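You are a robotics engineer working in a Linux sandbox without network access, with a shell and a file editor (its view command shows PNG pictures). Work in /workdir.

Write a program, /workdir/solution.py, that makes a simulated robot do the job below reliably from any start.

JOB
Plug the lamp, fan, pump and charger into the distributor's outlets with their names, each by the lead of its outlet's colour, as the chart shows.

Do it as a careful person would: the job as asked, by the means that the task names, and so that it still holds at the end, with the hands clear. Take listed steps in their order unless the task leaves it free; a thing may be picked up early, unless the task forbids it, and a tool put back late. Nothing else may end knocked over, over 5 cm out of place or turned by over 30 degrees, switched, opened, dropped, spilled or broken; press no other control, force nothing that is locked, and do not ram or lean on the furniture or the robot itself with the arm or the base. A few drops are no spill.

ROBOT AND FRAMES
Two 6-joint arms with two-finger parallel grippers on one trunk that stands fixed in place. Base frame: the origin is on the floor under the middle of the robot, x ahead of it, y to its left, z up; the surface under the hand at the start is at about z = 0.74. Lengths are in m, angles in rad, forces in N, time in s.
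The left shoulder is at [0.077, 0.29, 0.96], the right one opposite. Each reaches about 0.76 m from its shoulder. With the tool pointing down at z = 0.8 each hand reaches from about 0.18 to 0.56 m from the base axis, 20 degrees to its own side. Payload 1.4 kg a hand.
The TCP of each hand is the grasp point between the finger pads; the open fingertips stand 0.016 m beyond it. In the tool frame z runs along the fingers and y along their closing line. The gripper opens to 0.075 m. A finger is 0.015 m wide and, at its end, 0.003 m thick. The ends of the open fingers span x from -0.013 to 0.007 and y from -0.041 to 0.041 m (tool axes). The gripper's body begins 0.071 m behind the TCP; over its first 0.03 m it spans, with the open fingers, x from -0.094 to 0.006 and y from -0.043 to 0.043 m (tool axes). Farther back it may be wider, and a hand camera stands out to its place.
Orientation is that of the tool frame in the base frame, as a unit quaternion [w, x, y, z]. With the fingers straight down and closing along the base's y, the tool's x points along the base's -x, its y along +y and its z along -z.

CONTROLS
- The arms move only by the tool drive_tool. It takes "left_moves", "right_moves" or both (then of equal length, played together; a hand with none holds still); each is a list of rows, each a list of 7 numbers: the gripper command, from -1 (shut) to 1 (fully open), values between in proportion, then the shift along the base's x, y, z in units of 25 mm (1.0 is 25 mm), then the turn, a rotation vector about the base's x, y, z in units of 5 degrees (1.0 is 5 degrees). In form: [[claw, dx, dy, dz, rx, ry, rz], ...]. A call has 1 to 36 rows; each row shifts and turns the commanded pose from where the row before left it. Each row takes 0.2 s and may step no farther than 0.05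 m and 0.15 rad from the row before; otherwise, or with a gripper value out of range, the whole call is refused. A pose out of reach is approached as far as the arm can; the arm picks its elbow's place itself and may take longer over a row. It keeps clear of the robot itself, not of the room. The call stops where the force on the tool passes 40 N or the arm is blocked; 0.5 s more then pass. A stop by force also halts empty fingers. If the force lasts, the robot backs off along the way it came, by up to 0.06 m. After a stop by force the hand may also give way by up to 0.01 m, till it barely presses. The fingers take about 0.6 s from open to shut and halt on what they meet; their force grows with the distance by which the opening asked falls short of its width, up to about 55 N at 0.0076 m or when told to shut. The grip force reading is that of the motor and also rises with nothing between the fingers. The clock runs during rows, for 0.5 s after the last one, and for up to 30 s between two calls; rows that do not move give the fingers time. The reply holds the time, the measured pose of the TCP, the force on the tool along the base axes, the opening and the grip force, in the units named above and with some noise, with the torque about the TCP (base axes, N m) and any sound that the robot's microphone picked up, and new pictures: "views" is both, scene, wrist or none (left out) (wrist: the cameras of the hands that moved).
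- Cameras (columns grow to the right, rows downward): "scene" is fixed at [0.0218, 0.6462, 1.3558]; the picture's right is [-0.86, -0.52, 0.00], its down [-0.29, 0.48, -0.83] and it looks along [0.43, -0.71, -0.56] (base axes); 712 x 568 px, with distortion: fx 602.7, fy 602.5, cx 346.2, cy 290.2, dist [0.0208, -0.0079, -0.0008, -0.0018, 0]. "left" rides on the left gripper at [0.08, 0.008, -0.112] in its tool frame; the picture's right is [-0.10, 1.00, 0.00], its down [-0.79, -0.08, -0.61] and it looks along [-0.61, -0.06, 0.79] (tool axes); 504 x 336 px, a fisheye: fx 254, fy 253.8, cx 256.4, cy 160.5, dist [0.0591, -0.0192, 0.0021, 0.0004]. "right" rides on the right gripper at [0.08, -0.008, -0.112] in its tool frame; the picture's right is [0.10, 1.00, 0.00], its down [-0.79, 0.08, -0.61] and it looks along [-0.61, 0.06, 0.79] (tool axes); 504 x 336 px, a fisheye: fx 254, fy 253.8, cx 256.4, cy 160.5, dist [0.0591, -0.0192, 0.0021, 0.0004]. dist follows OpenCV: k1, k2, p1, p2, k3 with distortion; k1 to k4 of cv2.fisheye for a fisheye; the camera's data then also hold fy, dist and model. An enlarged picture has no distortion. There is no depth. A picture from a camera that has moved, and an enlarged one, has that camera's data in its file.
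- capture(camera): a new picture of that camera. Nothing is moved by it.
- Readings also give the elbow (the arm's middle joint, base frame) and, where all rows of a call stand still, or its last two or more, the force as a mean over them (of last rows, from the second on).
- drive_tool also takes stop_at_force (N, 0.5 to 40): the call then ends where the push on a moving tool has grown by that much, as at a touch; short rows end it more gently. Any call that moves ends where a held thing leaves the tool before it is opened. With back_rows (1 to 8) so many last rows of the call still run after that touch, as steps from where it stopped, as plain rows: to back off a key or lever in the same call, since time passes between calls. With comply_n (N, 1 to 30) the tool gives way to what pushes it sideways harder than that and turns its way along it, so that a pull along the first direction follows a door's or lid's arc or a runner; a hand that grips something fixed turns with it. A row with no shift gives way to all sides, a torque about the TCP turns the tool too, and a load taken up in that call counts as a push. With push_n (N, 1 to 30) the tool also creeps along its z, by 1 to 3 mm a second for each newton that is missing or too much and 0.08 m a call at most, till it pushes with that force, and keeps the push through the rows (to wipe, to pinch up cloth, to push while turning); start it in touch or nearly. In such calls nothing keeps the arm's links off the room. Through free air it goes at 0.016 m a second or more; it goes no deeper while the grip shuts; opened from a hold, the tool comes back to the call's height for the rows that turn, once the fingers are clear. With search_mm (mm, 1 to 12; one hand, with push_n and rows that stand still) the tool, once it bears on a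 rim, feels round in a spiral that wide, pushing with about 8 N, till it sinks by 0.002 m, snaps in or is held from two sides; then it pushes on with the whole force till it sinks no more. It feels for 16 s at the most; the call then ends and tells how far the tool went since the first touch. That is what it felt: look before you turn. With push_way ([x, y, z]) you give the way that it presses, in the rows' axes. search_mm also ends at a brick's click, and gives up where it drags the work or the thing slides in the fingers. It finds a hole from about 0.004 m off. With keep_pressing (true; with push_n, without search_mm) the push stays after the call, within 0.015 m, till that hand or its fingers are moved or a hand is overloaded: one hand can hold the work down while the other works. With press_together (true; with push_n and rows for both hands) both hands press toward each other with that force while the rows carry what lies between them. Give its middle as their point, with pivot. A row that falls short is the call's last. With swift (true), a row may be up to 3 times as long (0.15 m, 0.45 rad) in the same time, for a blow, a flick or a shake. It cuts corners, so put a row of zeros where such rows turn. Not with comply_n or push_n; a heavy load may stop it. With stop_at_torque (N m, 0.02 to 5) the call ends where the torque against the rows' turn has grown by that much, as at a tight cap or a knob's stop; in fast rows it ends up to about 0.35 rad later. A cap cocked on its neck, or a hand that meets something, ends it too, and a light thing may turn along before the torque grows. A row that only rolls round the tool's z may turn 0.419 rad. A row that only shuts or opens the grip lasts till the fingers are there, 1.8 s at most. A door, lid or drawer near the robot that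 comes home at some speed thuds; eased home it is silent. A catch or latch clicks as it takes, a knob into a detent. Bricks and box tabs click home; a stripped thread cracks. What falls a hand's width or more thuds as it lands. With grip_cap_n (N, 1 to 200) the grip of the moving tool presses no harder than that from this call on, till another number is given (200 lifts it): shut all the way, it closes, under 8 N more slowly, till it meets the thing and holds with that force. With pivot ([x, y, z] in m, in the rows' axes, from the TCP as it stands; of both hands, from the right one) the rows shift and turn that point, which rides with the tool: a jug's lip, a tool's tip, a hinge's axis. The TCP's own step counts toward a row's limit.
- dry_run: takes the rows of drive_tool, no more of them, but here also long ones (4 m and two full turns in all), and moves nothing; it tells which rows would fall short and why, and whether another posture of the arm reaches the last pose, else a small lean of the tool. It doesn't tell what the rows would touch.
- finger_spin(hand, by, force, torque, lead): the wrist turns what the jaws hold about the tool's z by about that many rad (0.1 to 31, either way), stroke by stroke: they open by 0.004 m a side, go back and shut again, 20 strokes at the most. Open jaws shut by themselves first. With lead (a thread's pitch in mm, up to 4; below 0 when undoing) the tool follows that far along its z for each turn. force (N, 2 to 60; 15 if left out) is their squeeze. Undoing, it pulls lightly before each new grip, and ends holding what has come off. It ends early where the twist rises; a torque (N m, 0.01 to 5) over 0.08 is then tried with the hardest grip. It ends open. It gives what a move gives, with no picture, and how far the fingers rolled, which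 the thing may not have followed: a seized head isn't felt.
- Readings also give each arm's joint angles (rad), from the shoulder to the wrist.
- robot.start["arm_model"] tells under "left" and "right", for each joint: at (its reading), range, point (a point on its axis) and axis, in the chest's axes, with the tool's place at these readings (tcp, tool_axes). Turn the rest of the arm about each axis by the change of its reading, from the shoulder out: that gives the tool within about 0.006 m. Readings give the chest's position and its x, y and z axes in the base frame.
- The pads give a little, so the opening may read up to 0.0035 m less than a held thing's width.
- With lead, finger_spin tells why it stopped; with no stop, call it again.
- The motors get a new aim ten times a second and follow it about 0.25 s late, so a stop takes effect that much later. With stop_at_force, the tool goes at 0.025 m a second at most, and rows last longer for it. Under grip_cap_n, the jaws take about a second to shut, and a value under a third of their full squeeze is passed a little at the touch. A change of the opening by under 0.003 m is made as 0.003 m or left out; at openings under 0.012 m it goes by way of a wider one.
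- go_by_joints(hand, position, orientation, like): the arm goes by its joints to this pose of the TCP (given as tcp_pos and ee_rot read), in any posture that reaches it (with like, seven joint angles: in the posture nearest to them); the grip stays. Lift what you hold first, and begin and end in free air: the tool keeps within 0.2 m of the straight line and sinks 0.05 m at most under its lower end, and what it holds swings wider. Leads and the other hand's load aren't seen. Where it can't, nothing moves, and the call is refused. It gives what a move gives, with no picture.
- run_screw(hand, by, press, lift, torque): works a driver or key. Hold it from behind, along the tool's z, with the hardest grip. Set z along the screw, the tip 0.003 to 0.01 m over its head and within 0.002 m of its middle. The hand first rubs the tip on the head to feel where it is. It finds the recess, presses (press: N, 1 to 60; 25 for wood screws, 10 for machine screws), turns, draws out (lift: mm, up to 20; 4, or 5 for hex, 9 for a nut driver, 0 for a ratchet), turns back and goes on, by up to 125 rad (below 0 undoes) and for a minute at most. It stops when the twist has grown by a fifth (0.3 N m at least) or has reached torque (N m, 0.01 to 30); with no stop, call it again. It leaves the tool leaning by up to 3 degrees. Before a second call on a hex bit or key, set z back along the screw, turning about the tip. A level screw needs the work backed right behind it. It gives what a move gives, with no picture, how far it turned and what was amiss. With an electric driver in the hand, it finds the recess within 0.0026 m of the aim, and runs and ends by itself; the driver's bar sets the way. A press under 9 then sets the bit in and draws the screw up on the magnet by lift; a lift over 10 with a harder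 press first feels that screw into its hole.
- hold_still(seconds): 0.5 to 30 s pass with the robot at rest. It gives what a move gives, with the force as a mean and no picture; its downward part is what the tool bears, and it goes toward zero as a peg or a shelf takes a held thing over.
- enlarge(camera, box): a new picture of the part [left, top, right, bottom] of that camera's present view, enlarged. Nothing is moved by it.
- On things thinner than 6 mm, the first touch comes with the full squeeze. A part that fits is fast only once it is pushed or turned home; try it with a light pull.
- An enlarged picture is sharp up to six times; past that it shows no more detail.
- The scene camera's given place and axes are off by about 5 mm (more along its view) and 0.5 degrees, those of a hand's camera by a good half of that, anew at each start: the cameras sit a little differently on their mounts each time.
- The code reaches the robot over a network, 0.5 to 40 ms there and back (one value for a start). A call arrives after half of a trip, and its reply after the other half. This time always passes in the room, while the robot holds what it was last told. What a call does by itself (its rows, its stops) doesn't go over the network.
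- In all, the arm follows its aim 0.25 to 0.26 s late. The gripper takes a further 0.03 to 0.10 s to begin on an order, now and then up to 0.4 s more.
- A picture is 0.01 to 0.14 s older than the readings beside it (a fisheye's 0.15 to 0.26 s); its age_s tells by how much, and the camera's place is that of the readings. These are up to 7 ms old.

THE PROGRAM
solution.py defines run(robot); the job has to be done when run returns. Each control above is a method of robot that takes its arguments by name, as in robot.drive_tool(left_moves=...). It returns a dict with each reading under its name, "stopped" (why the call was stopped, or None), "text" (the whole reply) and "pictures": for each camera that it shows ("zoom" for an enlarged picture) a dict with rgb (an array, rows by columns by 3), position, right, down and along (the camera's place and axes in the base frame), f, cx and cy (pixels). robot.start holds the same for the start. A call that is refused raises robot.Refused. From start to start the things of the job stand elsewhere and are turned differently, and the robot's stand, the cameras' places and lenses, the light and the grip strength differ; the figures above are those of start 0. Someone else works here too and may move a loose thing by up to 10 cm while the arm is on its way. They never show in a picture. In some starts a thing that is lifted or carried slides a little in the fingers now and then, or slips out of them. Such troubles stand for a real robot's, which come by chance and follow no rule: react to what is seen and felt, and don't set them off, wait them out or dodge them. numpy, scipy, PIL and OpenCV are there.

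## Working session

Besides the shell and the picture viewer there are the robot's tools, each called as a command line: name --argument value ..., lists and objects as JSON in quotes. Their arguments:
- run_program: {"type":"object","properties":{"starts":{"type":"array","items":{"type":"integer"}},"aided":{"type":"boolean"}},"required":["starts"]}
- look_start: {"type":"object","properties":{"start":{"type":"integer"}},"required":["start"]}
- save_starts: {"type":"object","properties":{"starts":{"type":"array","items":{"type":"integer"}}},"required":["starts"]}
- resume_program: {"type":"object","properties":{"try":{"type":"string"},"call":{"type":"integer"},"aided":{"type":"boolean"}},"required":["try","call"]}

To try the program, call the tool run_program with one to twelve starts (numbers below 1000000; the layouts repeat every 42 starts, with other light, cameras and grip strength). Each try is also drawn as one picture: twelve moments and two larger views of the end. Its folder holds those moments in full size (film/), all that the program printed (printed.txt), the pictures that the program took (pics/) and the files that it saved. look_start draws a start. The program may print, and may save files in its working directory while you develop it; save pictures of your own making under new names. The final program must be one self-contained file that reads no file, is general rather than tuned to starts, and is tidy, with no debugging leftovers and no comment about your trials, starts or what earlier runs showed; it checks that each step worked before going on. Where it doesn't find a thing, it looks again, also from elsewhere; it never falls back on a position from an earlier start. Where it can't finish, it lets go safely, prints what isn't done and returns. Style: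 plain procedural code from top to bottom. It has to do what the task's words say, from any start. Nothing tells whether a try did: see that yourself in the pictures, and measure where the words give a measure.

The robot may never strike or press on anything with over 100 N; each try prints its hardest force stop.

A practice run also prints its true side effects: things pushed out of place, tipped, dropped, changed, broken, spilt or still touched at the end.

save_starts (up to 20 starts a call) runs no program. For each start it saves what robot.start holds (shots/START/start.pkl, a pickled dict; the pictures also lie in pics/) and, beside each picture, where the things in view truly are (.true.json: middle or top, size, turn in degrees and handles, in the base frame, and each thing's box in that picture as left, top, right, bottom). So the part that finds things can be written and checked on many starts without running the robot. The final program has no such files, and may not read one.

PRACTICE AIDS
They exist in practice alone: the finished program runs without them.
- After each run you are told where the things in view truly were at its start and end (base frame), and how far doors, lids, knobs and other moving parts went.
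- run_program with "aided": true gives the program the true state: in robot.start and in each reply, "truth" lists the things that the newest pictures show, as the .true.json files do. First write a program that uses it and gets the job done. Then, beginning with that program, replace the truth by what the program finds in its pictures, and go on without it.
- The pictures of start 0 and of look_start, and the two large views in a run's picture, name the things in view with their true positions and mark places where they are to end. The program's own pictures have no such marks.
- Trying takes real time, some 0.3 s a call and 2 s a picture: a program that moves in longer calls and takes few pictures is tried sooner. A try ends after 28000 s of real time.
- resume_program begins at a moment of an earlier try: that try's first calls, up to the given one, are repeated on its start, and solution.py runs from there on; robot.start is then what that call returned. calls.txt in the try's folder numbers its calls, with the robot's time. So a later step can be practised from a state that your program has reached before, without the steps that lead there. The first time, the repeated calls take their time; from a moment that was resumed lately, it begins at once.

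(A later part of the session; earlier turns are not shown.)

```bash
cd /workdir && cat src/c_locate.py src/d_station.py
```

```text
# ---------------------------------------------------------------- locating a hand's camera on the bench

def bench_edges(colours):
    """Points on the outlines of labels and rings: place, way inward, way along and kind."""
    rows = []

    def label(y, size, kind):
        middle, width, depth = np.array([size[0], y, TOP_Z]), size[1], size[2]
        for side in (-1, 1):
            for t in np.linspace(-0.4, 0.4, 7):
                rows.append([*(middle + [side * depth / 2, t * width, 0]), -side, 0, 0, 0, 1, 0, kind])
            for t in (-0.25, 0, 0.25):
                rows.append([*(middle + [t * depth, side * width / 2, 0]), 0, -side, 0, 1, 0, 0, kind])

    def ring(y, radius, kind, count):
        for angle in np.arange(count) * 2 * np.pi / count:
            c, s = np.cos(angle), np.sin(angle)
            rows.append([0, y + radius * c, SOCKET_Z + radius * s, 0, -c, -s, 0, -s, c, kind])

    for kind, y in zip(colours, OUTLET_YS):
        label(y, OUTLET_LABEL, kind)
        ring(y, 0.0111, kind, 20)
        ring(y, 0.00355, METAL, 12)
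    for y in DEVICE_YS:
        label(y, DEVICE_LABEL, WHITE)
        ring(y, 0.00355, METAL, 16)
    rows = np.array(rows)
    return {"at": rows[:, :3], "inward": rows[:, 3:6], "along": rows[:, 6:9], "kind": rows[:, 9].astype(int)}


def peak_offsets(strength, offsets, reach):
    """For each row the best peak near the middle: its sub-pixel offset, its index and whether it is a true peak."""
    index = np.argmax((strength * np.exp(-0.5 * (offsets / reach) ** 2))[:, 1:-1], 1) + 1
    rows = np.arange(len(index))
    a, b, c = strength[rows, index - 1], strength[rows, index], strength[rows, index + 1]
    fine = np.clip(0.5 * (a - c) / np.minimum(a - 2 * b + c, -1e-6), -1, 1)
    return offsets[index] + fine * (offsets[1] - offsets[0]), index, (b >= a) & (b >= c)


def find_edges(pic, camera, edges, reach):
    """Looks across each model edge for the true one; gives points, normals and which were found."""
    channels = np.array([[.5, .5, 0], [0, 0, 1], [1, 0, 0], [0, 1, 0], [.33, .34, .33], [.33, .34, .33]])
    kind = edges["kind"]
    uv = project(pic, camera, edges["at"])
    along = project(pic, camera, edges["at"] + 1e-3 * edges["along"]) - uv
    along /= np.linalg.norm(along, axis=1, keepdims=True) + 1e-12
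    normal = np.stack([along[:, 1], -along[:, 0]], 1)
    per_mm = (normal * (project(pic, camera, edges["at"] + 1e-3 * edges["inward"]) - uv)).sum(1)
    normal *= np.sign(per_mm)[:, None]
    offsets = np.arange(-reach - 2, reach + 2.01, 0.5)
    across = uv[:, None] + offsets[None, :, None] * normal[:, None]
    image = pic["rgb"].astype(np.float32)
    value = sum((sample(image, across + k * along[:, None]) * channels[kind][:, None]).sum(2) for k in (-1, 0, 1)) / 3
    step = value[:, 6:-2] - value[:, 2:-6]
    ridge = value[:, 4:-4] - np.maximum(value[:, 8:], value[:, :-8])
    strength = np.where((kind == METAL)[:, None], ridge, step)
    offset, index, found = peak_offsets(strength, offsets[4:-4], reach)
    rows = np.arange(len(kind))
    point = uv + offset[:, None] * normal
    hue = sample(pic["maps"][..., :4], (point + 1.5 * normal)[:, None])[:, 0]
    inside = sample(image, (point + 1.5 * normal)[:, None])[:, 0]
    fits = np.where(kind < WHITE, hue[rows, np.minimum(kind, 3)] > 0.2, inside.min(1) > 0.75 * inside.max(1))
    fits &= (strength[rows, index] > 18) & (value[rows, index] < 0.62 * value[rows, index + 8]) & (abs(per_mm) > 0.25)
    found &= np.where(kind == METAL, (strength[rows, index] > 6) & (abs(per_mm) > 1.3), fits)
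    found &= ((uv > 4) & (uv < np.array(image.shape[1::-1]) - 5)).all(1)
    return point, normal, found


def robust_fit(misses, guess, mean, cov, scale):
    """Gauss-Newton with outliers played down; gives the fit, the data's information and the misses."""
    prior = np.linalg.inv(cov)
    for _ in range(4):
        miss = misses(guess)
        jacobian = np.stack([(misses(guess + 1e-5 * e) - miss) / 1e-5 for e in np.eye(len(guess))], 1)
        weight = 1 / (1 + (miss / scale) ** 2) ** 2
        information = jacobian.T @ (jacobian * weight[:, None])
        guess = guess - np.linalg.solve(information + prior, jacobian.T @ (weight * miss) + prior @ (guess - mean))
    return guess, information, miss


def rough_error(pic, camera, about, edges, mean, cov):
    """A random search for the pose error that lays the model's colours on the picture's."""
    used = (edges["kind"] < METAL) & (np.arange(len(edges["kind"])) % 3 == 0)
    kind, at, inward = edges["kind"][used], edges["at"][used], edges["inward"][used]
    spread, random = np.linalg.cholesky(cov), np.random.default_rng(0)
    trials = random.normal(size=(12000, 6))
    for round_, blur in enumerate((2, 1.5, 1, 1, 0.7, 0.5)):
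        maps = cv2.GaussianBlur(pic["maps"], (0, 0), blur)
        maps[[0, -1]], maps[:, [0, -1]] = 0, 0
        errors = mean + trials @ spread.T
        rots = Rotation.from_rotvec(errors[:, :3]).as_matrix()
        contrast = 0
        for points, sign in ((at + 0.002 * inward, 1), (at - 0.005 * inward, -1)):
            moved = (points[None] - about - errors[:, None, 3:]) @ rots + about
            uv = np.clip(np.rint(project(pic, camera, moved)), 0, np.array(maps.shape[1::-1]) - 1).astype(int)
            contrast = contrast + sign * maps[uv[..., 1], uv[..., 0], kind[None]]
        score = np.maximum(contrast, 0).sum(1) - 0.5 * (trials ** 2).sum(1)
        best = trials[np.argsort(-score)[:30]]
        trials = np.r_[best, best[random.integers(30, size=2500)] + random.normal(size=(2500, 6)) * 0.25 * 0.7 ** round_]
    return mean + spread @ best[0]


def locate(job, hand, pics, mean, cov):
    """Fixes the hand's true pose from pictures at its present posture, starting from the expected error.

    Each picture gets its camera's pose on the bench. Gives the error and a sighting (None if too little matched).
    """
    about, edges = true_pose(job, hand, REST)[:3, 3], job["edges"]
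    cameras = [job["bench"] @ camera_pose(pic) for pic in pics]
    error = mean
    if np.trace(cov[:3, :3]) > 0.025 ** 2:
        error = rough_error(pics[0], cameras[0], about, edges, mean, cov)
    for reach in (5, 3, 2):
        found = [find_edges(pic, nudged(camera, error, about), edges, reach * np.sqrt(pic["f"] / 254))
                 for pic, camera in zip(pics, cameras)]

        def misses(change):
            return np.concatenate([
                ((project(pic, nudged(camera, change, about), edges["at"][ok]) - point[ok]) * normal[ok]).sum(1)
                for pic, camera, (point, normal, ok) in zip(pics, cameras, found)])

        error, information, miss = robust_fit(misses, error, mean, cov, max(0.7, reach / 3))
    matched, sighting = int((abs(miss) < 1).sum()), None
    if matched >= 20:
        loose = information + np.linalg.inv(25 * cov)
        alone = mean + np.linalg.solve(loose, (information + np.linalg.inv(cov)) @ (error - mean))
        sighting = {"joints": read_joints(job, hand), "reading": read_pose(job, hand), "matched": matched,
                    "pose": true_pose(job, hand, alone), "cov": np.linalg.inv(loose)}
    else:
        error = mean
    for pic, camera in zip(pics, cameras):
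        pic["camera"] = nudged(camera, error, about)
    log(job, f"   locate {hand} n={matched} err={np.round(np.degrees(error[:3]), 1)} {np.round(error[3:] * 1e3, 1)} new={np.round(np.degrees((error - mean)[:3]), 1)} {np.round((error - mean)[3:] * 1e3, 1)}")
    return error, sighting


def picture(job, hand):
    """The hand camera's newest picture, with its colour maps."""
    pic = (job["reply"].get("pictures") or {}).get(hand) or job["robot"].capture(camera=hand)["pictures"][hand]
    return dict(pic, maps=colour_maps(pic["rgb"]))


def enlarge(job, hand, pic, points):
    """An enlarged picture that takes in these points, as the located picture shows them."""
    uv = project(pic, pic["camera"], points)
    size = np.array(pic["rgb"].shape[1::-1])
    half = np.clip(np.ptp(uv, axis=0).max() / 2 + 5, 20, size.min() / 2 - 1)
    middle = np.clip((uv.min(0) + uv.max(0)) / 2, half, size - 1 - half)
    box = [int(round(v)) for v in (*(middle - half), *(middle + half))]
    zoom = job["robot"].enlarge(camera=hand, box=box)["pictures"]["zoom"]
    return dict(zoom, maps=colour_maps(zoom["rgb"], close=True),
                camera=pic["camera"] @ inverse(camera_pose(pic)) @ camera_pose(zoom))


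def look(job, hand, points=None):
    """Takes a located picture, enlarged round the points if there are any. Gives it and the hand's error."""
    arm, joints = job[hand], read_joints(job, hand)
    mean, cov = expected_error(job, hand, joints)
    pics = [picture(job, hand)]
    error, sighting = locate(job, hand, pics, mean, cov)
    if points is not None:
        pics.append(enlarge(job, hand, pics[0], points))
        error, sighting = locate(job, hand, pics, mean, cov)
    if sighting:
        arm["sightings"] = [s for s in arm["sightings"] if np.abs(s["joints"] - joints).max() > 0.05][-30:] + [sighting]
        learn_errors(job, hand)
    log(job, pics)
    return pics[-1], error


# ---------------------------------------------------------------- finding the station and reading its labels

def spot_distributor(pic):
    """Looks for the row of coloured labels and rings. Gives the bench frame as seen and the outlets' colours."""
    cell = 0.004
    xs, ys = np.meshgrid(np.arange(0.0, 0.95, cell), np.arange(-0.75, 0.75, cell), indexing="ij")
    top, face = (cv2.GaussianBlur(sample(pic["maps"], project(
        pic, camera_pose(pic), np.stack([xs, ys, np.full_like(xs, TABLE_Z + z)], -1))), (0, 0), 1.2)
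        for z in (TOP_Z, SOCKET_Z))
    best = (0, None, None)
    for yaw in np.radians(np.arange(-72, 73, 4)):
        def seen_at(image, x, y):
            return np.roll(image, tuple(-np.rint((turn([0, 0, yaw]) @ [x, y, 0])[:2] / cell).astype(int)), (0, 1))

        slots = np.stack([np.sqrt(seen_at(top[..., :4], OUTLET_LABEL[0], y) * seen_at(face[..., :4], 0, y))
                          for y in OUTLET_YS], 2)
        score = np.minimum(slots.max(2).sum(2), slots.max(3).sum(2))
        score *= 1 + 0.3 * sum(seen_at(top[..., WHITE], DEVICE_LABEL[0], y) for y in DEVICE_YS)
        i, j = np.unravel_index(score.argmax(), score.shape)
        colours = linear_sum_assignment(-slots[i, j])[1]
        if score[i, j] > best[0] and np.sort(slots[i, j][np.arange(4), colours])[1] > 0.1:
            best = (score[i, j], inverse(level_pose([xs[i, j], ys[i, j], TABLE_Z], yaw)), colours.tolist())
    return best[1:]


def sight_station(job, hand):
    """Looks for the distributor from several places until the hand's camera is located on it."""
    arm = job[hand]
    set_opening(job, hand, 0.005)
    for x, y, heading, lean in ((0.36, 0.17, -15, 25), (0.3, 0.22, -20, 10), (0.34, 0.1, 0, 20), (0.3, 0.25, -50, 20),
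                                (0.28, 0.25, 25, 10), (0.3, 0.3, 50, 10), (0.42, 0.15, -15, 35)):
        pose = tool_pose([x, y * arm["side"], TABLE_Z + 0.21], np.radians(heading) * arm["side"], np.radians(lean))
        swing(job, hand, solve_joints(arm, pose), views="wrist")
        pic = picture(job, hand)
        bench, colours = spot_distributor(pic)
        if bench is None:
            continue
        job.update(bench=bench, colours=colours, edges=bench_edges(colours))
        about_distributor = np.eye(6)
        about_distributor[3:, :3] = np.cross(np.eye(3), true_pose(job, hand, REST)[:3, 3]).T
        cov = about_distributor @ np.diag([0.05, 0.05, 0.04, 0.008, 0.008, 0.012]) ** 2 @ about_distributor.T
        sighting = locate(job, hand, [pic], REST, cov)[1]
        log(job, [pic])
        if sighting and sighting["matched"] >= 75:
            arm["sightings"] = [sighting]
            return True
    return False


def find_station(job):
    """Sets the bench frame so that both hands' readings agree with where they saw themselves."""
    park(job, "right")
    for hand in HANDS:
        found = sight_station(job, hand)
        if not found:
            return False
        if hand == "left":
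            park(job, hand)
    read, seen = (np.array([job[hand]["sightings"][0][key][:3, 3] for hand in HANDS]) for key in ("reading", "pose"))
    rot = turn([0, 0, np.arctan2(*(seen[0] - seen[1])[1::-1]) - np.arctan2(*(read[0] - read[1])[1::-1])])
    job["bench"] = frame(rot, np.r_[(seen.mean(0) - rot @ read.mean(0))[:2], -TABLE_Z])
    for hand in HANDS:
        learn_errors(job, hand)
    log(job, f"bench {np.round(inverse(job['bench'])[:3, 3], 3)} yaw {-np.degrees(heading_of(job['bench'])):.1f} colours {job['colours']}")
    return True


def label_points(y, size, columns, rows):
    """A grid over a label, in reading order."""
    across, down = np.meshgrid(np.linspace(0.475, -0.475, columns), np.linspace(0.44, -0.44, rows))
    return np.stack([size[0] + down * size[2], y + across * size[1], np.full_like(down, TOP_Z)], -1)


def lettering(pic, y, size):
    """A label's ink, whatever its colour, on a grid of one size."""
    patch = sample(pic["rgb"].astype(np.float32), project(pic, pic["camera"], label_points(y, size, 128, 44)))
    ink = np.linalg.norm(patch - np.median(patch.reshape(-1, 3), 0), axis=2)
    return cv2.GaussianBlur(np.clip(ink / (np.percentile(ink, 85) + 1e-6), 0, 1).astype(np.float32), (0, 0), 1.2)


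def likeness_of(a, b):
    """How well two letterings agree, allowing for a small shift and stretch."""
    return max(cv2.matchTemplate(a, cv2.resize(b, None, fx=scale, fy=scale)[6:-6, 8:-8], cv2.TM_CCOEFF_NORMED).max()
               for scale in (0.96, 1.0, 1.04))


def read_labels(job):
    """Pairs each outlet with the device whose label has the same lettering, and lists the eight sockets."""
    likeness = np.zeros((4, 4))
    for round_ in range(3):
        names = {}
        for ys, size in ((DEVICE_YS[2:], DEVICE_LABEL), (OUTLET_YS, OUTLET_LABEL), (DEVICE_YS[:2], DEVICE_LABEL)):
            views = [(hand, tool_pose([x, np.mean(ys) + y, 0.15], heading, 0.3))
                     for x, y, heading in ((-0.05, 0, 0), (-0.09, 0.06, -0.4), (-0.09, -0.06, 0.4), (-0.2, 0.15, -0.6))
                     for hand in (HANDS if np.mean(ys) > 0 else HANDS[::-1])]
            views = [view for view in views if posture(job, *view) is not None]
            if not views:
                return False
            hand, pose = views[round_ % len(views)]
            travel(job, hand, shifted(pose, z=0.02 * round_), views="wrist")
            zoom = look(job, hand, np.concatenate([label_points(y, size, 2, 2).reshape(-1, 3) for y in ys]))[0]
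            names.update({y: lettering(zoom, y, size) for y in ys})
        likeness += [[likeness_of(names[outlet], names[device]) for device in DEVICE_YS] for outlet in OUTLET_YS]
        ranked = sorted((likeness[np.arange(4), list(order)].sum(), order) for order in itertools.permutations(range(4)))
        log(job, f"labels {ranked[-1][1]} margin {ranked[-1][0] - ranked[-2][0]:.2f} {np.round(likeness, 2).tolist()}")
        if ranked[-1][0] - ranked[-2][0] > 0.35:
            job["sockets"] = [{"colour": colour, "y": y, "kind": kind, "roll": 0, "done": False, "failures": 0}
                              for colour, outlet, device in zip(job["colours"], OUTLET_YS, ranked[-1][1])
                              for y, kind in ((outlet, "outlet"), (DEVICE_YS[device], "device"))]
            return True
    return False
```

```bash
cd /workdir && cat src/e_plugs.py src/f_plan.py
```

```text
# ---------------------------------------------------------------- seeing plugs

def plug_shapes():
    """Surface points of a plug's rounded body and of its cord sleeve."""
    ways = np.array([way for way in itertools.product(range(-2, 3), repeat=3) if max(map(abs, way)) == 2], float)
    ways /= np.linalg.norm(ways, axis=1, keepdims=True)
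    inner = np.array([BODY_FRONT, HALF_WIDTH, HALF_WIDTH]) - 0.003
    body = [corner * inner + 0.003 * way for corner in np.array(list(itertools.product((-1, 1), repeat=3)))
            for way in ways if (corner * way >= 0).all()]
    sleeve = [[x, radius * np.cos(angle), radius * np.sin(angle)]
              for x, radius in ((-BODY_FRONT, 0.005), (-0.026, 0.0029)) for angle in np.arange(16) * np.pi / 8]
    return np.array(body), np.array(sleeve)


PLUG_SHAPES = plug_shapes()


def plug_outline(pic, plug):
    """Points of the plug (its own axes) that form its outline in the picture, their normals, and pixels per mm."""
    hulls = []
    for shape in PLUG_SHAPES:
        uv = project(pic, pic["camera"], apply(plug, shape)).astype(np.float32)
        order = cv2.convexHull(uv, returnPoints=False)[:, 0]
        hulls.append((shape[order], uv[order]))
    per_mm = pic["f"] / np.linalg.norm(plug[:3, 3] - pic["camera"][:3, 3]) / 1000
    points, normals = [], []
    for (shape, uv), (_, other_hull) in zip(hulls, hulls[::-1]):
        side = np.roll(uv, -1, 0) - uv
        length = np.linalg.norm(side, axis=1)
        ends = np.cumsum(length)
        for place in np.linspace(0, ends[-1], int(min(ends[-1] / max(per_mm, 1.0), 200)), endpoint=False):
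            i = int(np.searchsorted(ends, place, side="right"))
            share = 1 - (ends[i] - place) / length[i]
            point = shape[i] + share * (shape[(i + 1) % len(shape)] - shape[i])
            covered = cv2.pointPolygonTest(other_hull, tuple(map(float, uv[i] + share * side[i])), True) > -per_mm
            if not covered and point[0] > -0.025:
                normal = np.array([-side[i, 1], side[i, 0]]) / length[i]
                points.append(point)
                normals.append(normal * np.sign(normal @ (uv.mean(0) - uv[i])))
    return np.array(points).reshape(-1, 3), np.array(normals).reshape(-1, 2), per_mm


def find_outline(pic, plug, colour, reach_mm, held):
    """Looks across the plug's expected outline for where its colour ends."""
    points, normal, per_mm = plug_outline(pic, plug)
    if held:
        clear_of_fingers = (abs(points[:, 1]) < 0.0055) | (points[:, 0] < -0.011)
        points, normal = points[clear_of_fingers], normal[clear_of_fingers]
    if len(points) < 8:
        return points[:0], normal[:0], normal[:0], per_mm, 1
    uv = project(pic, pic["camera"], apply(plug, points))
    reach = max(2.0, reach_mm * per_mm)
    offsets = np.arange(-reach - 2, reach + 2.01, 0.5)
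    across = uv[:, None] + offsets[None, :, None] * normal[:, None]
    along = np.stack([-normal[:, 1], normal[:, 0]], 1)
    tint = np.array([[.5, .5, -1], [-.5, -.5, 1], [1, -.7, -.3], [-.5, 1, -.5]], np.float32)[colour]
    image = pic["rgb"].astype(np.float32) @ tint
    value = sum(sample(image, across + k * along[:, None]) for k in (-1, 0, 1)) / 3
    hue = sample(np.ascontiguousarray(pic["maps"][..., colour]), across)
    strength = (value[:, 6:-2] - value[:, 2:-6]) * (0.2 + ramp(hue[:, 8:] - hue[:, :-8], 0.0, 0.3))
    offset, index, found = peak_offsets(strength, offsets[4:-4], reach)
    found &= (strength[np.arange(len(uv)), index] > 7) & ((uv > 3) & (uv < np.array(image.shape[::-1]) - 4)).all(1)
    return points[found], (uv + offset[:, None] * normal)[found], normal[found], per_mm, len(uv)


def fit_plug(pic, colour, plug, spread, held=False):
    """Lays the plug's outline on the picture, from a pose that is known to within spread (the plug's own axes).

    Gives the pose and the share of the outline that fits.
    """
    axes = np.kron(np.eye(2), plug[:3, :3])
    cov, change = axes @ np.diag(spread) ** 2 @ axes.T, REST
    for reach in (4, 2, 1, 0.7):
        points, uv, normal, per_mm, count = find_outline(pic, nudged(plug, change), colour, reach, held)

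        def misses(guess):
            off = project(pic, pic["camera"], apply(nudged(plug, guess), points)) - uv
            return (off * normal).sum(1) / np.hypot(0.5, 0.12 * per_mm)

        change, _, miss = robust_fit(misses, change, REST, cov, 1.2 + 2.5 * (reach - 0.7))
    return nudged(plug, change), (abs(miss) < 2).sum() / count


def without(pic, plugs):
    """The picture's four colour maps, with these plugs blanked out."""
    maps = pic["maps"][..., :4].copy()
    for plug in plugs:
        uv = project(pic, pic["camera"], apply(plug, np.concatenate(PLUG_SHAPES) * [1.05, 1.25, 1.25]))
        cv2.fillConvexPoly(maps, cv2.convexHull(np.rint(np.clip(uv, -5e3, 5e3)).astype(np.int32)), (0, 0, 0, 0))
    return maps


def colour_share(pic, colour, plug):
    """How much of the plug's upper side shows its colour."""
    top = np.array([[[x, y, 0.004] for x in np.linspace(-0.012, 0.012, 13) for y in (-0.003, 0, 0.003)]])
    return float(sample(pic["maps"], project(pic, pic["camera"], apply(plug, top)))[..., colour].mean())


def seated_pose(socket):
    return frame(turn([socket["roll"], 0, 0]), [-BODY_FRONT, socket["y"], SOCKET_Z])


def plug_template(heading, cell):
    """Weights that favour a plug's body and sleeve seen from above, with no colour beside or before it."""
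    a, b = np.meshgrid(*[np.arange(-16, 17) * cell] * 2, indexing="ij")
    x, y = a * np.cos(heading) + b * np.sin(heading), abs(b * np.cos(heading) - a * np.sin(heading))
    parts = ((1, (abs(x) < 0.015) & (y < 0.006)), (0.25, (abs(x + 0.024) < 0.006) & (y < 0.003)),
             (-0.25, (abs(x - 0.026) < 0.005) & (y < 0.005)), (-0.4, (abs(x) < 0.012) & (abs(y - 0.014) < 0.003)))
    return sum(weight * part / part.sum() for weight, part in parts).astype(np.float32)


def find_plugs(job, pic, colour, region=(-0.27, 0.16, -0.41, 0.56)):
    """The loose plugs of one colour that a located picture shows, each with its pose and how well it fits."""
    cell, headings = 0.002, np.arange(24) * np.pi / 12
    xs, ys = np.meshgrid(np.arange(*region[:2], cell), np.arange(*region[2:], cell), indexing="ij")
    maps = without(pic, [seated_pose(socket) for socket in job["sockets"] if socket["done"]])
    plan = sample(np.ascontiguousarray(maps[..., colour]),
                  project(pic, pic["camera"], np.stack([xs, ys, np.full_like(xs, HALF_WIDTH)], -1)))
    plan[(xs > 0.03) & (abs(ys) < 0.33) | (xs > 0) & (abs(ys) < 0.09)] = 0
    scores = np.stack([cv2.filter2D(plan, -1, plug_template(heading, cell), borderType=cv2.BORDER_CONSTANT)
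                       for heading in headings])
    best, found = scores.max(0), []
    for _ in range(8):
        i, j = np.unravel_index(best.argmax(), best.shape)
        if best[i, j] < 0.35:
            break
        heading = headings[scores[:, i, j].argmax()]
        fits = [fit_plug(pic, colour, level_pose([xs[i, j], ys[i, j], HALF_WIDTH], heading + flip),
                         [0.12, 0.07, 0.2, 0.005, 0.005, 0.002]) for flip in (0, np.pi)]
        pose, share = fits[int(fits[1][1] > fits[0][1] + 0.06)]
        log(job, f"      {COLOURS[colour]} score {best[i, j]:.2f} at {brief(pose)} shares {fits[0][1]:.2f} {fits[1][1]:.2f} fill {colour_share(pic, colour, pose):.2f}", 2)
        best[np.hypot(xs - xs[i, j], ys - ys[i, j]) < 0.012] = 0
        shown = colour_share(pic, colour, pose)
        if share > 0.5 and shown > 0.4 and all(distance(pose, plug["pose"]) > 0.012 for plug in found):
            found.append({"colour": colour, "pose": pose, "fit": share, "shown": shown})
            local = apply(inverse(pose), np.stack([xs, ys, np.full_like(xs, HALF_WIDTH)], -1))
            best[(abs(local[..., 0]) < 0.03) & (abs(local[..., 1]) < 0.011)] = 0
    return found


def survey_poses(hand, round_):
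    """Places to look down on the table from, the best first; later rounds look from elsewhere."""
    side = 1 if hand == "left" else -1
    x, y, heading = ((-0.18, 0.17, 0), (-0.1, 0.08, 30), (-0.12, 0.27, -35), (-0.2, 0.08, -20))[round_ % 4]
    return [tool_pose([x + dx, (y + dy) * side, 0.2], np.radians(heading) * side, lean)
            for dx, dy, lean in ((0, 0, -0.05), (0, 0, 0.1), (0.05, 0, 0.1), (0, -0.08, 0.1), (-0.05, -0.08, 0.3),
                                 (0.05, 0.08, 0.1), (-0.1, -0.15, 0.3))]


def survey(job, round_):
    """Looks over the table with both hands. Gives the loose plugs and the pictures."""
    plugs, pics = [], []
    for hand in sorted(HANDS, key=lambda h: job[h]["parked"]):
        set_opening(job, hand, 0.005)
        pose = next((p for p in survey_poses(hand, round_) if posture(job, hand, p) is not None), None)
        if pose is not None and travel(job, hand, pose, views="wrist"):
            pics.append(look(job, hand)[0])
            for colour in {socket["colour"] for socket in job["sockets"] if not socket["done"]}:
                for plug in find_plugs(job, pics[-1], colour):
                    plugs.append(dict(plug, rank=plug["fit"] + plug["shown"] - distance(plug["pose"], pics[-1]["camera"])))
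    loose = []
    for plug in sorted(plugs, key=lambda p: -p["rank"]):
        same = [p for p in loose if p["colour"] == plug["colour"]]
        if len(same) < len(open_sockets(job, plug["colour"])) and all(distance(plug["pose"], p["pose"]) > 0.013 for p in same):
            loose.append(plug)
    for plug in loose:
        for close_up in job["close_ups"]:
            if close_up["colour"] == plug["colour"] and distance(close_up["pose"], plug["pose"]) < 0.008:
                if np.cos(heading_of(close_up["pose"]) - heading_of(plug["pose"])) < 0:
                    plug["pose"] = plug["pose"] @ level_pose([0, 0, 0], np.pi)
    log(job, "survey " + " ".join(f"{COLOURS[p['colour']][0]}({p['pose'][0, 3]:.3f},{p['pose'][1, 3]:.3f},{np.degrees(heading_of(p['pose'])):.0f},{p['fit']:.2f},{p['shown']:.2f})" for p in loose))
    return loose, pics


def open_sockets(job, colour):
    return [socket for socket in job["sockets"] if socket["colour"] == colour and not socket["done"]]


# ---------------------------------------------------------------- choosing what to do next

def hand_points(opening):
    """Points on the outside of the fingers, the gripper's body and its camera, in the tool's axes."""
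    depth = np.arange(-0.016, 0.101, 0.006)
    knots = (-0.016, 0, 0.02, 0.04, 0.055, 0.1)
    front = np.interp(depth, knots, (-0.004, -0.015, -0.03, -0.052, -0.09, -0.094))
    side = opening / 2 + np.interp(depth, knots, (0.004, 0.008, 0.014, 0.025, 0.03, 0.035))
    gripper = [[x, y, -d] for d, f, s in zip(depth, front, side)
               for x in np.linspace(f, 0.008, 4) for y in (-s, -opening / 2, opening / 2, s)]
    return np.array(gripper + list(itertools.product((0.065, 0.11), (-0.025, 0, 0.025), (-0.1, -0.14))))


def collides(job, tool, opening, margin=0.003):
    """Whether the hand in this pose would touch a box, a device's board, a seated plug or the robot's stand."""
    boxes = [(0, -0.092, 0.092, TOP_Z), (0.045, -0.345, 0.345, 0.14)]
    boxes += [(0, y - 0.027, y + 0.027, TOP_Z) for y in DEVICE_YS]
    boxes += [(-0.042, s["y"] - HALF_WIDTH, s["y"] + HALF_WIDTH, SOCKET_Z + HALF_WIDTH) for s in job["sockets"] if s["done"]]
    points = apply(tool, hand_points(opening))
    x, y, z = points.T
    in_base = apply(inverse(job["bench"]), points)
    return (((in_base[:, 0] < 0.165) & (abs(in_base[:, 1]) < 0.435)).any()
            or any(((x > front - margin) & (y > right - margin) & (y < left + margin) & (z < top + margin)).any()
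                   for front, right, left, top in boxes))


def grasp_pose(plug, style=(0, LEAN), along=GRIP_ALONG):
    """The tool's pose with its fingertips beside the plug; the style gives its turn against the plug and its lean."""
    tool = tool_pose([0, 0, 0], heading_of(plug) + style[0], style[1])
    tip = apply(plug, [along if np.cos(style[0]) > 0 else 0, 0, 0]) - [0, 0, GRIP_DEPTH]
    return shifted(tool, *(tip - tool[:3, :3] @ FINGERTIP))


def can_grasp(job, hand, tool):
    return not collides(job, tool, 0.024) and all(posture(job, hand, shifted(tool, z=z)) is not None for z in (0, HOVER))


def before(socket, held, x, y=0.0, z=0.0):
    """The tool's pose that puts the held plug's middle at x on the socket's axis."""
    return shifted(seated_pose(socket), x + BODY_FRONT, y, z) @ inverse(held)


def joint_give(job, hand, joints, held):
    """How far each joint's aim has to lead it for the pin to push into a socket with one newton."""
    pose, jacobian = forward(job[hand], joints)
    way = job["bench"][0, :3]
    return jacobian.T @ np.r_[np.cross(pose[:3, :3] @ apply(held, [PIN_TIP, 0, 0]), way), way] / STIFFNESS


def can_insert(job, hand, socket, held):
    seated = before(socket, held, -BODY_FRONT)
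    joints = posture(job, hand, seated, ease=0.075)
    if joints is None or collides(job, seated, 0.014, 0) or posture(job, hand, before(socket, held, -0.062, z=0.05)) is None:
        return False
    pushing = joints + 26 * joint_give(job, hand, joints, held)
    return bool(((pushing > job[hand]["range"][:, 0]) & (pushing < job[hand]["range"][:, 1])).all())


def usual_hold():
    return inverse(grasp_pose(np.eye(4)))


def roll_for(job, hand, socket):
    """The least roll about the round pin with which the hand can push a plug into the socket, or None."""
    return next((roll for roll in (0, 0.2, -0.2, 0.4, -0.4, 0.55, -0.55)
                 if can_insert(job, hand, dict(socket, roll=roll), usual_hold())), None)


def clutter(views, pose, xs, ys):
    """How much of a patch of the table, given in a pose's own axes, lies under leads."""
    flat = level_pose([*pose[:2, 3], 0.004], heading_of(pose))
    points = apply(flat, [[[x, y, 0] for x in xs for y in ys]])
    return max(float(sample(maps, project(pic, pic["camera"], points)).max(2).mean()) for pic, maps in views)


def misses_at(job, colour, pose):
    """The earlier moves that failed to pick up a plug of this colour near this place."""
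    return [move for move in job["misses"] if move["plug"]["colour"] == colour and distance(move["plug"]["pose"], pose) < 0.03]


def buries(job, colour, loose):
    """How far this lead, once plugged in, would hang over the loose plugs of the others."""
    left, right = sorted(s["y"] for s in job["sockets"] if s["colour"] == colour)
    arc = np.linspace(0, np.pi, 30)
    lead = np.stack([-0.03 - 0.12 * abs(np.sin(arc)) ** 0.5, (left + right) / 2 + (left - right) / 2 * np.cos(arc)], 1)
    return sum(ramp(np.linalg.norm(lead - p["pose"][:2, 3], axis=1).min(), 0.07, 0.03) for p in loose if p["colour"] != colour)


def direct_moves(job, plug, mate):
    """The ways to take a plug straight to a socket, each with its cost."""
    moves, sockets = [], open_sockets(job, plug["colour"])
    for hand in HANDS:
        style = next(((twist, LEAN) for twist in (0, 0.15, -0.15, 0.3, -0.3)
                      if can_grasp(job, hand, grasp_pose(plug["pose"], (twist, LEAN)))), None)
        for socket in sockets if style else []:
            roll = roll_for(job, hand, socket)
            if roll is not None:
                crossed = mate is not None and ((apply(inverse(plug["pose"]), mate["pose"][:3, 3])[1] > 0)
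                                                == (socket["y"] == max(s["y"] for s in sockets)))
                cost = (2 * distance(seated_pose(socket), plug["pose"]) + 3 * abs(roll) + 3 * abs(style[0])
                        + 0.5 * crossed + socket["failures"])
                moves.append({"cost": cost, "hand": hand, "plug": plug, "style": style, "socket": socket, "roll": roll})
    return moves


def relay_moves(job, plug):
    """The ways to pick a plug up only to lay it down better, each with its cost."""
    styles = sorted((backward + abs(lean - LEAN) + 3 * abs(twist), (np.pi * backward + twist, lean))
                    for backward in (0, 1) for lean in (LEAN, 0, 0.55, -0.3) for twist in (0, 0.25, -0.25))
    moves = []
    for hand in HANDS:
        cost, style = next((s for s in styles if can_grasp(job, hand, grasp_pose(plug["pose"], s[1]))), (0, None))
        if style:
            moves.append({"cost": 2.5 + cost + abs(plug["pose"][1, 3] - 0.25 * job[hand]["side"]),
                          "hand": hand, "plug": plug, "style": style, "socket": None})
    return moves


def choose_move(job, loose, pics):
    """The cheapest move: a lead that is begun comes first, and so does a plug that lies free."""
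    moves = []
    for plug in loose:
        mate = next((p for p in loose if p is not plug and p["colour"] == plug["colour"]), None)
        views = [(pic, without(pic, [plug["pose"]])) for pic in pics]
        crowded = clutter(views, plug["pose"], np.arange(-0.016, 0.006, 0.002), np.r_[0.011:0.02:0.002, -0.019:-0.01:0.002])
        misses = misses_at(job, plug["colour"], plug["pose"])
        cost = 3 * crowded + 2 * (1 - plug["shown"]) + 0.7 * len(misses)
        cost += 2 * buries(job, plug["colour"], loose) if len(open_sockets(job, plug["colour"])) == 2 else -2.5
        for move in direct_moves(job, plug, mate) + relay_moves(job, plug):
            alike = sum(m["hand"] == move["hand"] and abs(m["style"][0] - move["style"][0]) < 1 for m in misses)
            moves.append(dict(move, cost=move["cost"] + cost + 1.5 * alike))
    return min(moves, key=lambda move: move["cost"], default=None)


def choose_spot(job, move, pics):
    """A free place on the table to lay the plug, from which a hand can take it to a socket."""
    plug, hand = move["plug"], move["hand"]
    colour = plug["colour"]
    rolls = [(abs(roll), h) for h in HANDS for s in open_sockets(job, colour) if (roll := roll_for(job, h, s)) is not None]
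    takers = {h for roll, h in rolls if roll == min(rolls)[0]}
    anchors = [seated_pose(s) for s in job["sockets"] if s["colour"] == colour and s["done"]]
    views = [(pic, pic["maps"][..., [c for c in range(4) if c != colour]]) for pic in pics]
    spots = []
    for x, y, heading in itertools.product((-0.07, -0.1, -0.13, -0.16), np.arange(-0.3, 0.31, 0.03), np.arange(-3, 4) * 0.45):
        spot = level_pose([x, y, HALF_WIDTH], heading)
        if all(0.09 < distance(spot, anchor) < 0.33 for anchor in anchors):
            spots.append((6 * clutter(views, spot, np.arange(-0.03, 0.031, 0.005), np.arange(-0.028, 0.03, 0.004))
                          + distance(spot, plug["pose"]) + 0.15 * abs(wrapped(heading - heading_of(plug["pose"])))
                          + 2 * abs(x + 0.11) + len(misses_at(job, colour, spot)), spot))
    spots = [spot for _, spot in sorted(spots, key=lambda item: item[0])
             if can_grasp(job, hand, grasp_pose(spot, move["style"]))]
    for leeway in (0.025, 0):
        for spot, taker in itertools.product(spots, takers):
            if all(can_grasp(job, taker, grasp_pose(nudged(spot, np.array([0, 0, 15, 0, 1, 0]) * side * leeway)))
                   for side in (-1, 1)):
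                return spot
    return min(spots, key=lambda spot: abs(spot[1, 3]) + abs(heading_of(spot)), default=None)
```

```bash
cd /workdir && cat src/g_handle.py src/h_main.py src/z_debug.py; cat dev.py s.sh t9.py
```

```text
# ---------------------------------------------------------------- picking plugs up and laying them down

def around(pose, reach):
    return apply(pose, [[x, y, 0] for x in (-reach, reach) for y in (-reach, reach)])


def sight_loose(job, hand, plug):
    """Looks closely at a plug on the table. Gives it as now seen (None if it is gone), the picture and the hand's error."""
    zoom, error = look(job, hand, around(plug["pose"], 0.034))
    x, y = plug["pose"][:2, 3]
    found = find_plugs(job, zoom, plug["colour"], (x - 0.05, x + 0.05, y - 0.05, y + 0.05))
    seen = min((p for p in found if distance(p["pose"], plug["pose"]) < 0.025),
               key=lambda p: distance(p["pose"], plug["pose"]), default=None)
    log(job, f"   close-up {brief(seen['pose']) + ' fit %.2f' % seen['fit'] if seen else None} {true_plug(job, plug)}")
    return seen, zoom, error


def choose_grip(job, move, plug, pic):
    """The grasp and opening that keep the fingers off other leads; a plug that was missed is taken higher or elsewhere."""
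    views, grips = [(pic, without(pic, [plug["pose"]]))], []
    misses = len(misses_at(job, plug["colour"], plug["pose"]))
    for along, opening, aside in itertools.product((GRIP_ALONG, -0.011, -0.004), (0.03, 0.025, 0.021), (0, -0.003, 0.003)):
        tool = grasp_pose(plug["pose"], move["style"], along)
        tool = shifted(tool, *(plug["pose"][:3, 1] * aside - tool[:3, 1] * job[move["hand"]]["middle"]))
        if opening / 2 - abs(aside) < 0.0102 or collides(job, tool, opening, 0.001):
            continue
        xs = np.arange(-0.009, 0.0091, 0.0015) + (along if np.cos(move["style"][0]) > 0 else 0)
        swept = sum(clutter(views, plug["pose"], xs, side * np.arange(0.009, opening / 2 + side * aside + 0.005, 0.001))
                    * (opening / 2 + side * aside - 0.004) for side in (-1, 1))
        grips.append((swept + 0.03 * abs(along - GRIP_ALONG) + 0.03 * (0.03 - opening) + 0.05 * abs(aside), swept, opening, tool))
    if not grips:
        return None, None
    _, swept, opening, tool = min(grips, key=lambda grip: grip[0])
    log(job, f"   grip swept {swept * 1e3:.1f} opening {opening} misses {misses}")
    return shifted(tool, z=0.004 * ((swept > 0.001) + misses) % 0.008), opening


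def close_on(job, hand, tool, error):
    """Lowers the open fingers to the tool pose and shuts them. Tells whether they hold a plug."""
    if not settle(job, hand, reading_for(job, shifted(tool, z=0.018), error), 0.001):
        return False
    miss = difference(reading_for(job, tool, error), read_pose(job, hand))
    if not glide(job, hand, nudged(job[hand]["command"], miss), 0.008, rest=1):
        return False
    log(job, f"   down miss {np.round(difference(reading_for(job, tool, error), read_pose(job, hand))[3:] * 1e3, 1)}")
    set_opening(job, hand, 0)
    drive(job, hand, [], rest=4)
    log(job, f"   shut {job['reply'][hand + '_grip_width']}")
    return holds_plug(job, hand)


def let_go(job, hand, opening=0.026, back=0.0, **options):
    """Opens the fingers a little and draws the hand up."""
    set_opening(job, hand, opening)
    drive(job, hand, [], rest=3)
    start = job[hand]["command"]
    rise = max(TABLE_Z + 0.11 - read_pose(job, hand)[2, 3], 0.03)
    glide(job, hand, start @ level_pose([-0.01, 0, -0.028], 0), 0.012, rest=0)
    glide(job, hand, shifted(start, *(-back * job["bench"][0, :2]), rise), 0.025, **options)


def pick(job, move):
    """Takes the plug off the table. Gives its expected pose in the tool's axes, or None with the hand empty."""
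    hand, plug = move["hand"], move["plug"]
    set_opening(job, hand, 0.03)
    tool = grasp_pose(plug["pose"], move["style"])
    if not travel(job, hand, shifted(tool, z=HOVER), views="wrist"):
        return None
    for height in (0.03, None):
        seen, zoom, error = sight_loose(job, hand, plug)
        if seen is None:
            return None
        job["close_ups"] = [seen]
        if np.cos(heading_of(seen["pose"]) - heading_of(plug["pose"])) < 0.7:
            return None
        plug = seen
        tool, opening = choose_grip(job, move, plug, zoom)
        if tool is None or posture(job, hand, tool) is None:
            return None
        set_opening(job, hand, opening)
        if height:
            miss = difference(reading_for(job, shifted(tool, z=height), error), read_pose(job, hand))
            if not glide(job, hand, nudged(job[hand]["command"], miss), 0.015, views="wrist"):
                let_go(job, hand, opening)
                return None
    job["close_ups"] = []
    if close_on(job, hand, tool, error):
        tool = true_pose(job, hand, error)
        glide(job, hand, shifted(job[hand]["command"], z=HOVER + 0.01), 0.015, rest=0)
    if not holds_plug(job, hand):
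        let_go(job, hand, opening)
        return None
    return inverse(tool) @ plug["pose"] @ level_pose([0, 0, 0], move["style"][0])


def lay_down(job, move, spot):
    """Lays the held plug on the table and lets go."""
    hand = move["hand"]
    if spot is not None:
        tool = grasp_pose(spot, move["style"])
        if travel(job, hand, shifted(tool, z=HOVER), views="wrist") and holds_plug(job, hand):
            goal = reading_for(job, shifted(tool, z=0.002), look(job, hand)[1])
            glide(job, hand, nudged(job[hand]["command"], difference(goal, read_pose(job, hand))), 0.012)
    let_go(job, hand, 0.03)


# ---------------------------------------------------------------- plugging in

def squared(held, middle):
    """The pose in the tool's axes that a plug takes between shut fingers."""
    along = held[:3, 0] * [1, 0, 1] / np.linalg.norm(held[[0, 2], 0])
    return frame(np.array([along, [0, 1, 0], np.cross(along, [0, 1, 0])]).T, [held[0, 3], middle, held[2, 3]])


def sight_held(job, hand, socket, held):
    """Looks at the plug in the fingers and at the socket. Gives the plug in the tool's axes, or None, and the hand's error."""
    plug = true_pose(job, hand, present_error(job, hand)) @ held
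    zoom, error = look(job, hand, np.r_[around(plug, 0.028), [[0.02, socket["y"], TOP_Z]]])
    tool = true_pose(job, hand, error)
    prior, spread = squared(held, job[hand]["middle"]), [0.015, 0.07, 0.012, 0.0025, 0.002, 0.0025]
    pose, share = fit_plug(zoom, socket["colour"], tool @ prior, spread, held=True)
    if share < 0.7:
        slides = [frame(turn([0, pitch, 0]), [x, 0, z])
                  for pitch, x, z in itertools.product((-0.4, -0.2, 0, 0.2, 0.4), (-0.006, 0, 0.006), (-0.005, 0, 0.004))]
        fits = [fit_plug(zoom, socket["colour"], tool @ prior @ slide, spread, held=True) for slide in slides]
        pose, share = max(fits + [(pose, share + 0.05)], key=lambda fit: fit[1])
    log(job, f"   held {brief(pose)} share {share:.2f} change {np.round(difference(inverse(prior) @ inverse(tool) @ pose, np.eye(4)) * [57, 57, 57, 1e3, 1e3, 1e3], 1)} {true_plug(job, dict(colour=socket['colour'], pose=pose))}")
    if share < 0.45 or colour_share(zoom, socket["colour"], pose) < 0.4:
        return None, error
    held = inverse(tool) @ pose
    job[hand]["middle"] = held[1, 3]
    return held, error


def advance(job, hand, aim, held):
    """How far the pin reads beyond where the aim puts it, along the socket."""
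    pin = apply(held, [PIN_TIP, 0, 0])
    return job["bench"][0, :3] @ (apply(read_pose(job, hand), pin) - apply(aim, pin))


def press(job, hand, aim, slack, held, forces):
    """Pushes the pin along the socket with these forces in turn, the soft joints led so that the plug stays level."""
    arm = job[hand]
    level = shifted(aim, *(job["bench"][0, :3] * advance(job, hand, aim, held)))
    joints = solve_joints(arm, level, read_joints(job, hand))
    give = joint_give(job, hand, joints, held)
    drive(job, hand, [nudged(forward(arm, joints + force * give)[0], slack) for force in forces], rest=1)
    log(job, f"   press {max(forces)}->{forces[-1]} depth {advance(job, hand, aim, held) * 1e3:.1f} off {np.round(difference(read_pose(job, hand), aim) * [57, 57, 57, 1e3, 1e3, 1e3], 1)} F {job['reply'][hand + '_force']} snap {'snap' in job['reply']['text']}")
    return advance(job, hand, aim, held)


def push_home(job, hand, aim, slack, held):
    """Pushes harder each time until the plug snaps in, and eases off."""
    for peak in (24, 28, 31):
        press(job, hand, aim, slack, held, [*np.linspace(12, peak, 4), peak, *np.linspace(peak - 5, 4, 4)])
        snapped = "snap" in job["reply"]["text"]
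        if job["reply"]["stopped"]:
            press(job, hand, aim, slack, held, [4, 8, 10, 6])
        if snapped or not holds_plug(job, hand):
            break
    press(job, hand, aim, slack, held, [2, 0])


def enter(job, hand, socket, held, error, offset):
    """Brings the pin to the socket, feels whether it sinks in, and if so pushes it home."""
    arm = job[hand]
    if not settle(job, hand, reading_for(job, before(socket, held, -0.037, *offset), error), 0.001, 0.01):
        return False
    error = look(job, hand, around(seated_pose(socket), 0.03))[1]
    slack = None
    for x in (-0.034, -0.031, -0.029, -0.026, -0.023):
        goal = reading_for(job, before(socket, held, x, *offset), error)
        if x > -0.028:
            glide(job, hand, shifted(arm["command"], *(job["bench"][0, :3] * 0.003)), rest=1)
        else:
            glide(job, hand, nudged(arm["command"], 0.8 * difference(goal, read_pose(job, hand))), rest=1)
            slack = difference(arm["command"], read_pose(job, hand))
        log(job, f"   near {x} miss {np.round(difference(read_pose(job, hand), goal) * [57, 57, 57, 1e3, 1e3, 1e3], 1)}")
    aim = reading_for(job, before(socket, held, -PIN_TIP, *offset), error)
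    touch = press(job, hand, aim, slack, held, [1, 2])
    press(job, hand, aim, slack, held, [3.5, 5])
    depth = press(job, hand, aim, slack, held, [7, 9])
    if depth - touch < 0.0038 and depth < 0.0065:
        press(job, hand, aim, slack, held, [5, 2, 0])
        return False
    push_home(job, hand, aim, slack, held)
    return True


def insert(job, hand, socket, held):
    """Carries the plug to the socket and pushes it in. Tells whether it went in; if not, it is held clear or lost."""
    held = squared(held, job[hand]["middle"])
    if not travel(job, hand, before(socket, held, -0.062, z=0.05), rest=0):
        return False
    error = present_error(job, hand)
    for offset in ((0, 0), (0, 0), (0, 0.002), (0, -0.002), (0.002, 0), (-0.002, 0), (0, 0.0035), (0, -0.0035)):
        miss = difference(reading_for(job, before(socket, held, -0.062), error), read_pose(job, hand))
        glide(job, hand, nudged(job[hand]["command"], miss), 0.012, views="wrist")
        if not holds_plug(job, hand):
            return False
        held, error = sight_held(job, hand, socket, held)
        if held is None or not can_insert(job, hand, socket, held):
            return False
        if enter(job, hand, socket, held, error, offset):
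            return True
    glide(job, hand, shifted(job[hand]["command"], *(-0.04 * job["bench"][0, :3])), 0.012)
    return False


def sight_socket(job, hand, socket):
    """Looks closely at a socket. Gives the pose of the plug that sits in it, or None, and the hand's error."""
    zoom, error = look(job, hand, around(seated_pose(socket), 0.03))
    fits = [fit_plug(zoom, socket["colour"], shifted(seated_pose(socket), x=out), [0.3, 0.02, 0.02, 0.003, 0.0004, 0.0004])
            for out in (0, -0.005)]
    pose, share = max(fits, key=lambda fit: fit[1])
    log(job, f"   socket {socket['y']} {brief(pose)} share {share:.2f} fill {colour_share(zoom, socket['colour'], pose):.2f} {true_plug(job, dict(colour=socket['colour'], pose=pose))}")
    return (pose if share > 0.35 and colour_share(zoom, socket["colour"], pose) > 0.5 else None), error


def confirm(job, hand, socket):
    """With the hand above the socket: sees whether its plug is fully in, and presses on one that stands out."""
    for _ in range(3):
        plug, error = sight_socket(job, hand, socket)
        if plug is None or plug[0, 3] > -BODY_FRONT - 0.0013:
            return plug is not None
        held = squared(usual_hold(), job[hand]["middle"])
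        tool = before(socket, held, plug[0, 3])
        set_opening(job, hand, 0.026)
        settle(job, hand, reading_for(job, shifted(tool, z=0.04), error), 0.003)
        if close_on(job, hand, tool, error):
            aim = read_pose(job, hand)
            push_home(job, hand, aim, difference(job[hand]["command"], aim), held)
        let_go(job, hand, back=0.03, views="wrist")
    return True


# ---------------------------------------------------------------- the job

def make_move(job, move, pics):
    """Picks a plug up, then plugs it in or lays it down. Tells whether it could be picked up."""
    hand, socket = move["hand"], move["socket"]
    log(job, f"MOVE {hand} {COLOURS[move['plug']['colour']]} {brief(move['plug']['pose'])} -> {socket and socket['y']} style {np.round(move['style'], 2)} roll {move.get('roll')} cost {move['cost']:.2f}")
    held = pick(job, move)
    if held is None:
        job["misses"].append(move)
        return False
    if socket:
        socket["roll"] = move["roll"]
    if socket and insert(job, hand, socket, held):
        let_go(job, hand, back=0.03, views="wrist")
        socket["done"] = confirm(job, hand, socket)
    else:
        spot = choose_spot(job, move, pics) if holds_plug(job, hand) else None
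        log(job, f"   spot {spot is not None and brief(spot)}")
        lay_down(job, move, spot)
    if socket:
        socket["failures"] += not socket["done"]
    return True


def check_sockets(job):
    """Looks at every socket once more, since handling one lead can tug at another."""
    for socket in sorted(job["sockets"], key=lambda s: s["y"]):
        view = before(socket, usual_hold(), -0.046, z=0.065)
        for hand in HANDS if socket["y"] > 0.1 else HANDS[::-1]:
            set_opening(job, hand, 0.026)
            if travel(job, hand, view, views="wrist"):
                socket["done"] = confirm(job, hand, socket)
                break


def plug_in_all(job):
    round_ = 0
    for _ in range(45):
        loose, pics = survey(job, round_)
        move = choose_move(job, loose, pics)
        if move is None or not make_move(job, move, pics):
            round_ += 1
        if all(socket["done"] for socket in job["sockets"]):
            check_sockets(job)
        if all(socket["done"] for socket in job["sockets"]) or round_ > 16:
            return


def run(robot):
    job = {"robot": robot, "reply": robot.start, "bench": shifted(np.eye(4), -1, 0, -TABLE_Z),
           "sockets": [], "misses": [], "close_ups": []}
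    job.update({hand: arm_from_start(robot.start, hand) for hand in HANDS})
    if not (find_station(job) and read_labels(job)):
        print("Not done: the distributor and the labels could not be made out, so nothing is plugged in.")
    else:
        plug_in_all(job)
    for hand in HANDS:
        park(job, hand)
    for socket in job["sockets"]:
        if not socket["done"]:
            print(f"Not done: the {COLOURS[socket['colour']]} lead is not plugged into its {socket['kind']}.")


import pickle, time, os, traceback
SHOTS = []
def true_plugs(job):
    return [t for t in job["reply"].get("truth") or [] if "plug" in t["name"]]
def log(job, what, level=1):
    if isinstance(what, str):
        with open("log.txt", "a") as f:
            f.write(f"{job['reply']['time']:6.1f} {what}\n")
        return
    if isinstance(what, list):
        keep = []
        for p in what:
            q = {k: v for k, v in p.items() if k not in ("maps", "rgb")}
            q["png"] = cv2.imencode(".png", p["rgb"])[1]
            keep.append(q)
        with open("log.pkl", "ab") as f:
            pickle.dump(dict(time=job["reply"]["time"], pics=keep, truth=job["reply"].get("truth"), bench=job["bench"],
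                             sockets=[dict(s) for s in job.get("sockets", [])],
                             reply={k: v for k, v in job["reply"].items() if k not in ("pictures", "truth")}), f)
def brief(p):
    return f"({p[0,3]*1e3:.1f},{p[1,3]*1e3:.1f},{p[2,3]*1e3:.1f} h{np.degrees(heading_of(p)):.1f} p{np.degrees(np.arcsin(p[2,0])):.1f})"
def true_plug(job, plug):
    ts = [t for t in job["reply"].get("truth") or [] if t["name"] == COLOURS[plug["colour"]] + " plug"]
    if not ts: return ""
    t = min(ts, key=lambda t: np.linalg.norm(apply(job["bench"], t["centre"]) - plug["pose"][:3, 3]))
    return f"TRUE {t['centre']} yaw {t['yaw']} tilt {t.get('tilt')}"
import sys,pickle,glob,numpy as np,cv2,time
for f in sorted(glob.glob('/workdir/src/[a-h]_*.py')): exec(open(f).read(),globals())
from mont import mont
def log(job,what,level=1):
    if isinstance(what,str) and level<=LEVEL: print(what)
LEVEL=1
def load(run):
    out=[]
    with open(f'/workdir/runs/{run}/log.pkl','rb') as f:
        while True:
            try: out.append(pickle.load(f))
            except EOFError: break
    return out
def dec(p):
    q=dict(p); q['rgb']=cv2.imdecode(p['png'],1); q['maps']=colour_maps(q['rgb'],q.get('model')!='fisheye'); return q
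def bgr(p,k=1): return cv2.resize(np.ascontiguousarray(p['rgb'][...,::-1]),None,fx=k,fy=k)
def drawplug(p,P,im,k=1,col=(255,0,255)):
    pts=plug_outline(p,P)[0]
    for a in project(p,p['camera'],apply(P,np.r_[pts,[[0.027,0,0]]])): cv2.circle(im,(int((a[0]+.5)*k),int((a[1]+.5)*k)),1,col,-1)
    return im
def truth_plugs(e):
    out=[]
    for t in e['truth'] or []:
        if 'plug' in t['name']:
            out.append((t['name'].split()[0],e['bench']@level_pose(t['centre'],np.radians(t['yaw']+90)),t.get('tilt')))
    return out
def brief(p):
    return f"({p[0,3]*1e3:.1f},{p[1,3]*1e3:.1f},{p[2,3]*1e3:.1f} h{np.degrees(heading_of(p)):.1f} p{np.degrees(np.arcsin(p[2,0])):.1f})"
def true_plug(job,plug): return ''
def fake_job(start,e):
    st=pickle.load(open(f'/workdir/shots/{start%42}/start.pkl','rb'))
    job=dict(reply=e['reply'],bench=e['bench'],sockets=[dict({'roll':0},**k) for k in e['sockets']],misses=[],close_ups=[],edges=bench_edges([0,1,2,3]))
    job.update({h:arm_from_start(st,h) for h in HANDS}); return job
#!/bin/bash
# compact log
grep -v "score\|locate\|near -\|press [259]->\|press 2->0\|grip swept 0.0\|down miss\|shut 0.01[23]\|press 24.0.*True\|press 10->" /workdir/runs/$1/log.txt | sed -E 's/ TRUE.*//; s/ off \[[^]]*\]//; s/,1.00\)/)/g; s/([0-9]+)\.[0-9]([,) ])/\1\2/g; s/ +/ /g; s/\[0\. 0\.35\]//; s/ style//; s/ roll (0|None) / /; s/ fill 1.00//' | cut -c1-${2:-160}
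import dev,sys
from dev import *
L=load(sys.argv[1]); ts=[float(a) for a in sys.argv[2:]]; ims=[]
for t in ts:
    e=min(L,key=lambda e:abs(e['time']-t))
    for p in e['pics']:
        im=bgr(dec(p)); im=cv2.resize(im,None,fx=336/im.shape[0],fy=336/im.shape[0]); cv2.putText(im,str(e['time']),(5,20),0,0.6,(255,255,255),2); ims.append(im)
    if len(e['pics'])==2: ims[-2:]=[np.concatenate(ims[-2:],1)]
mont(ims,2,'v/a.png')
```

```bash
cd /workdir && ls runs | tail -12; ls runs/015_start1; ls shots | wc -l; ls v
```

```text
010_start0
011_start0
012_start0
013_start13
013_start2
013_start22
013_start24
014_start0
015_start1
015_start13
015_start2
015_start24
calls.txt
film
film.png
log.pkl
log.txt
pics
printed.txt
solution.py
45
a.png
b.png
c.png
```

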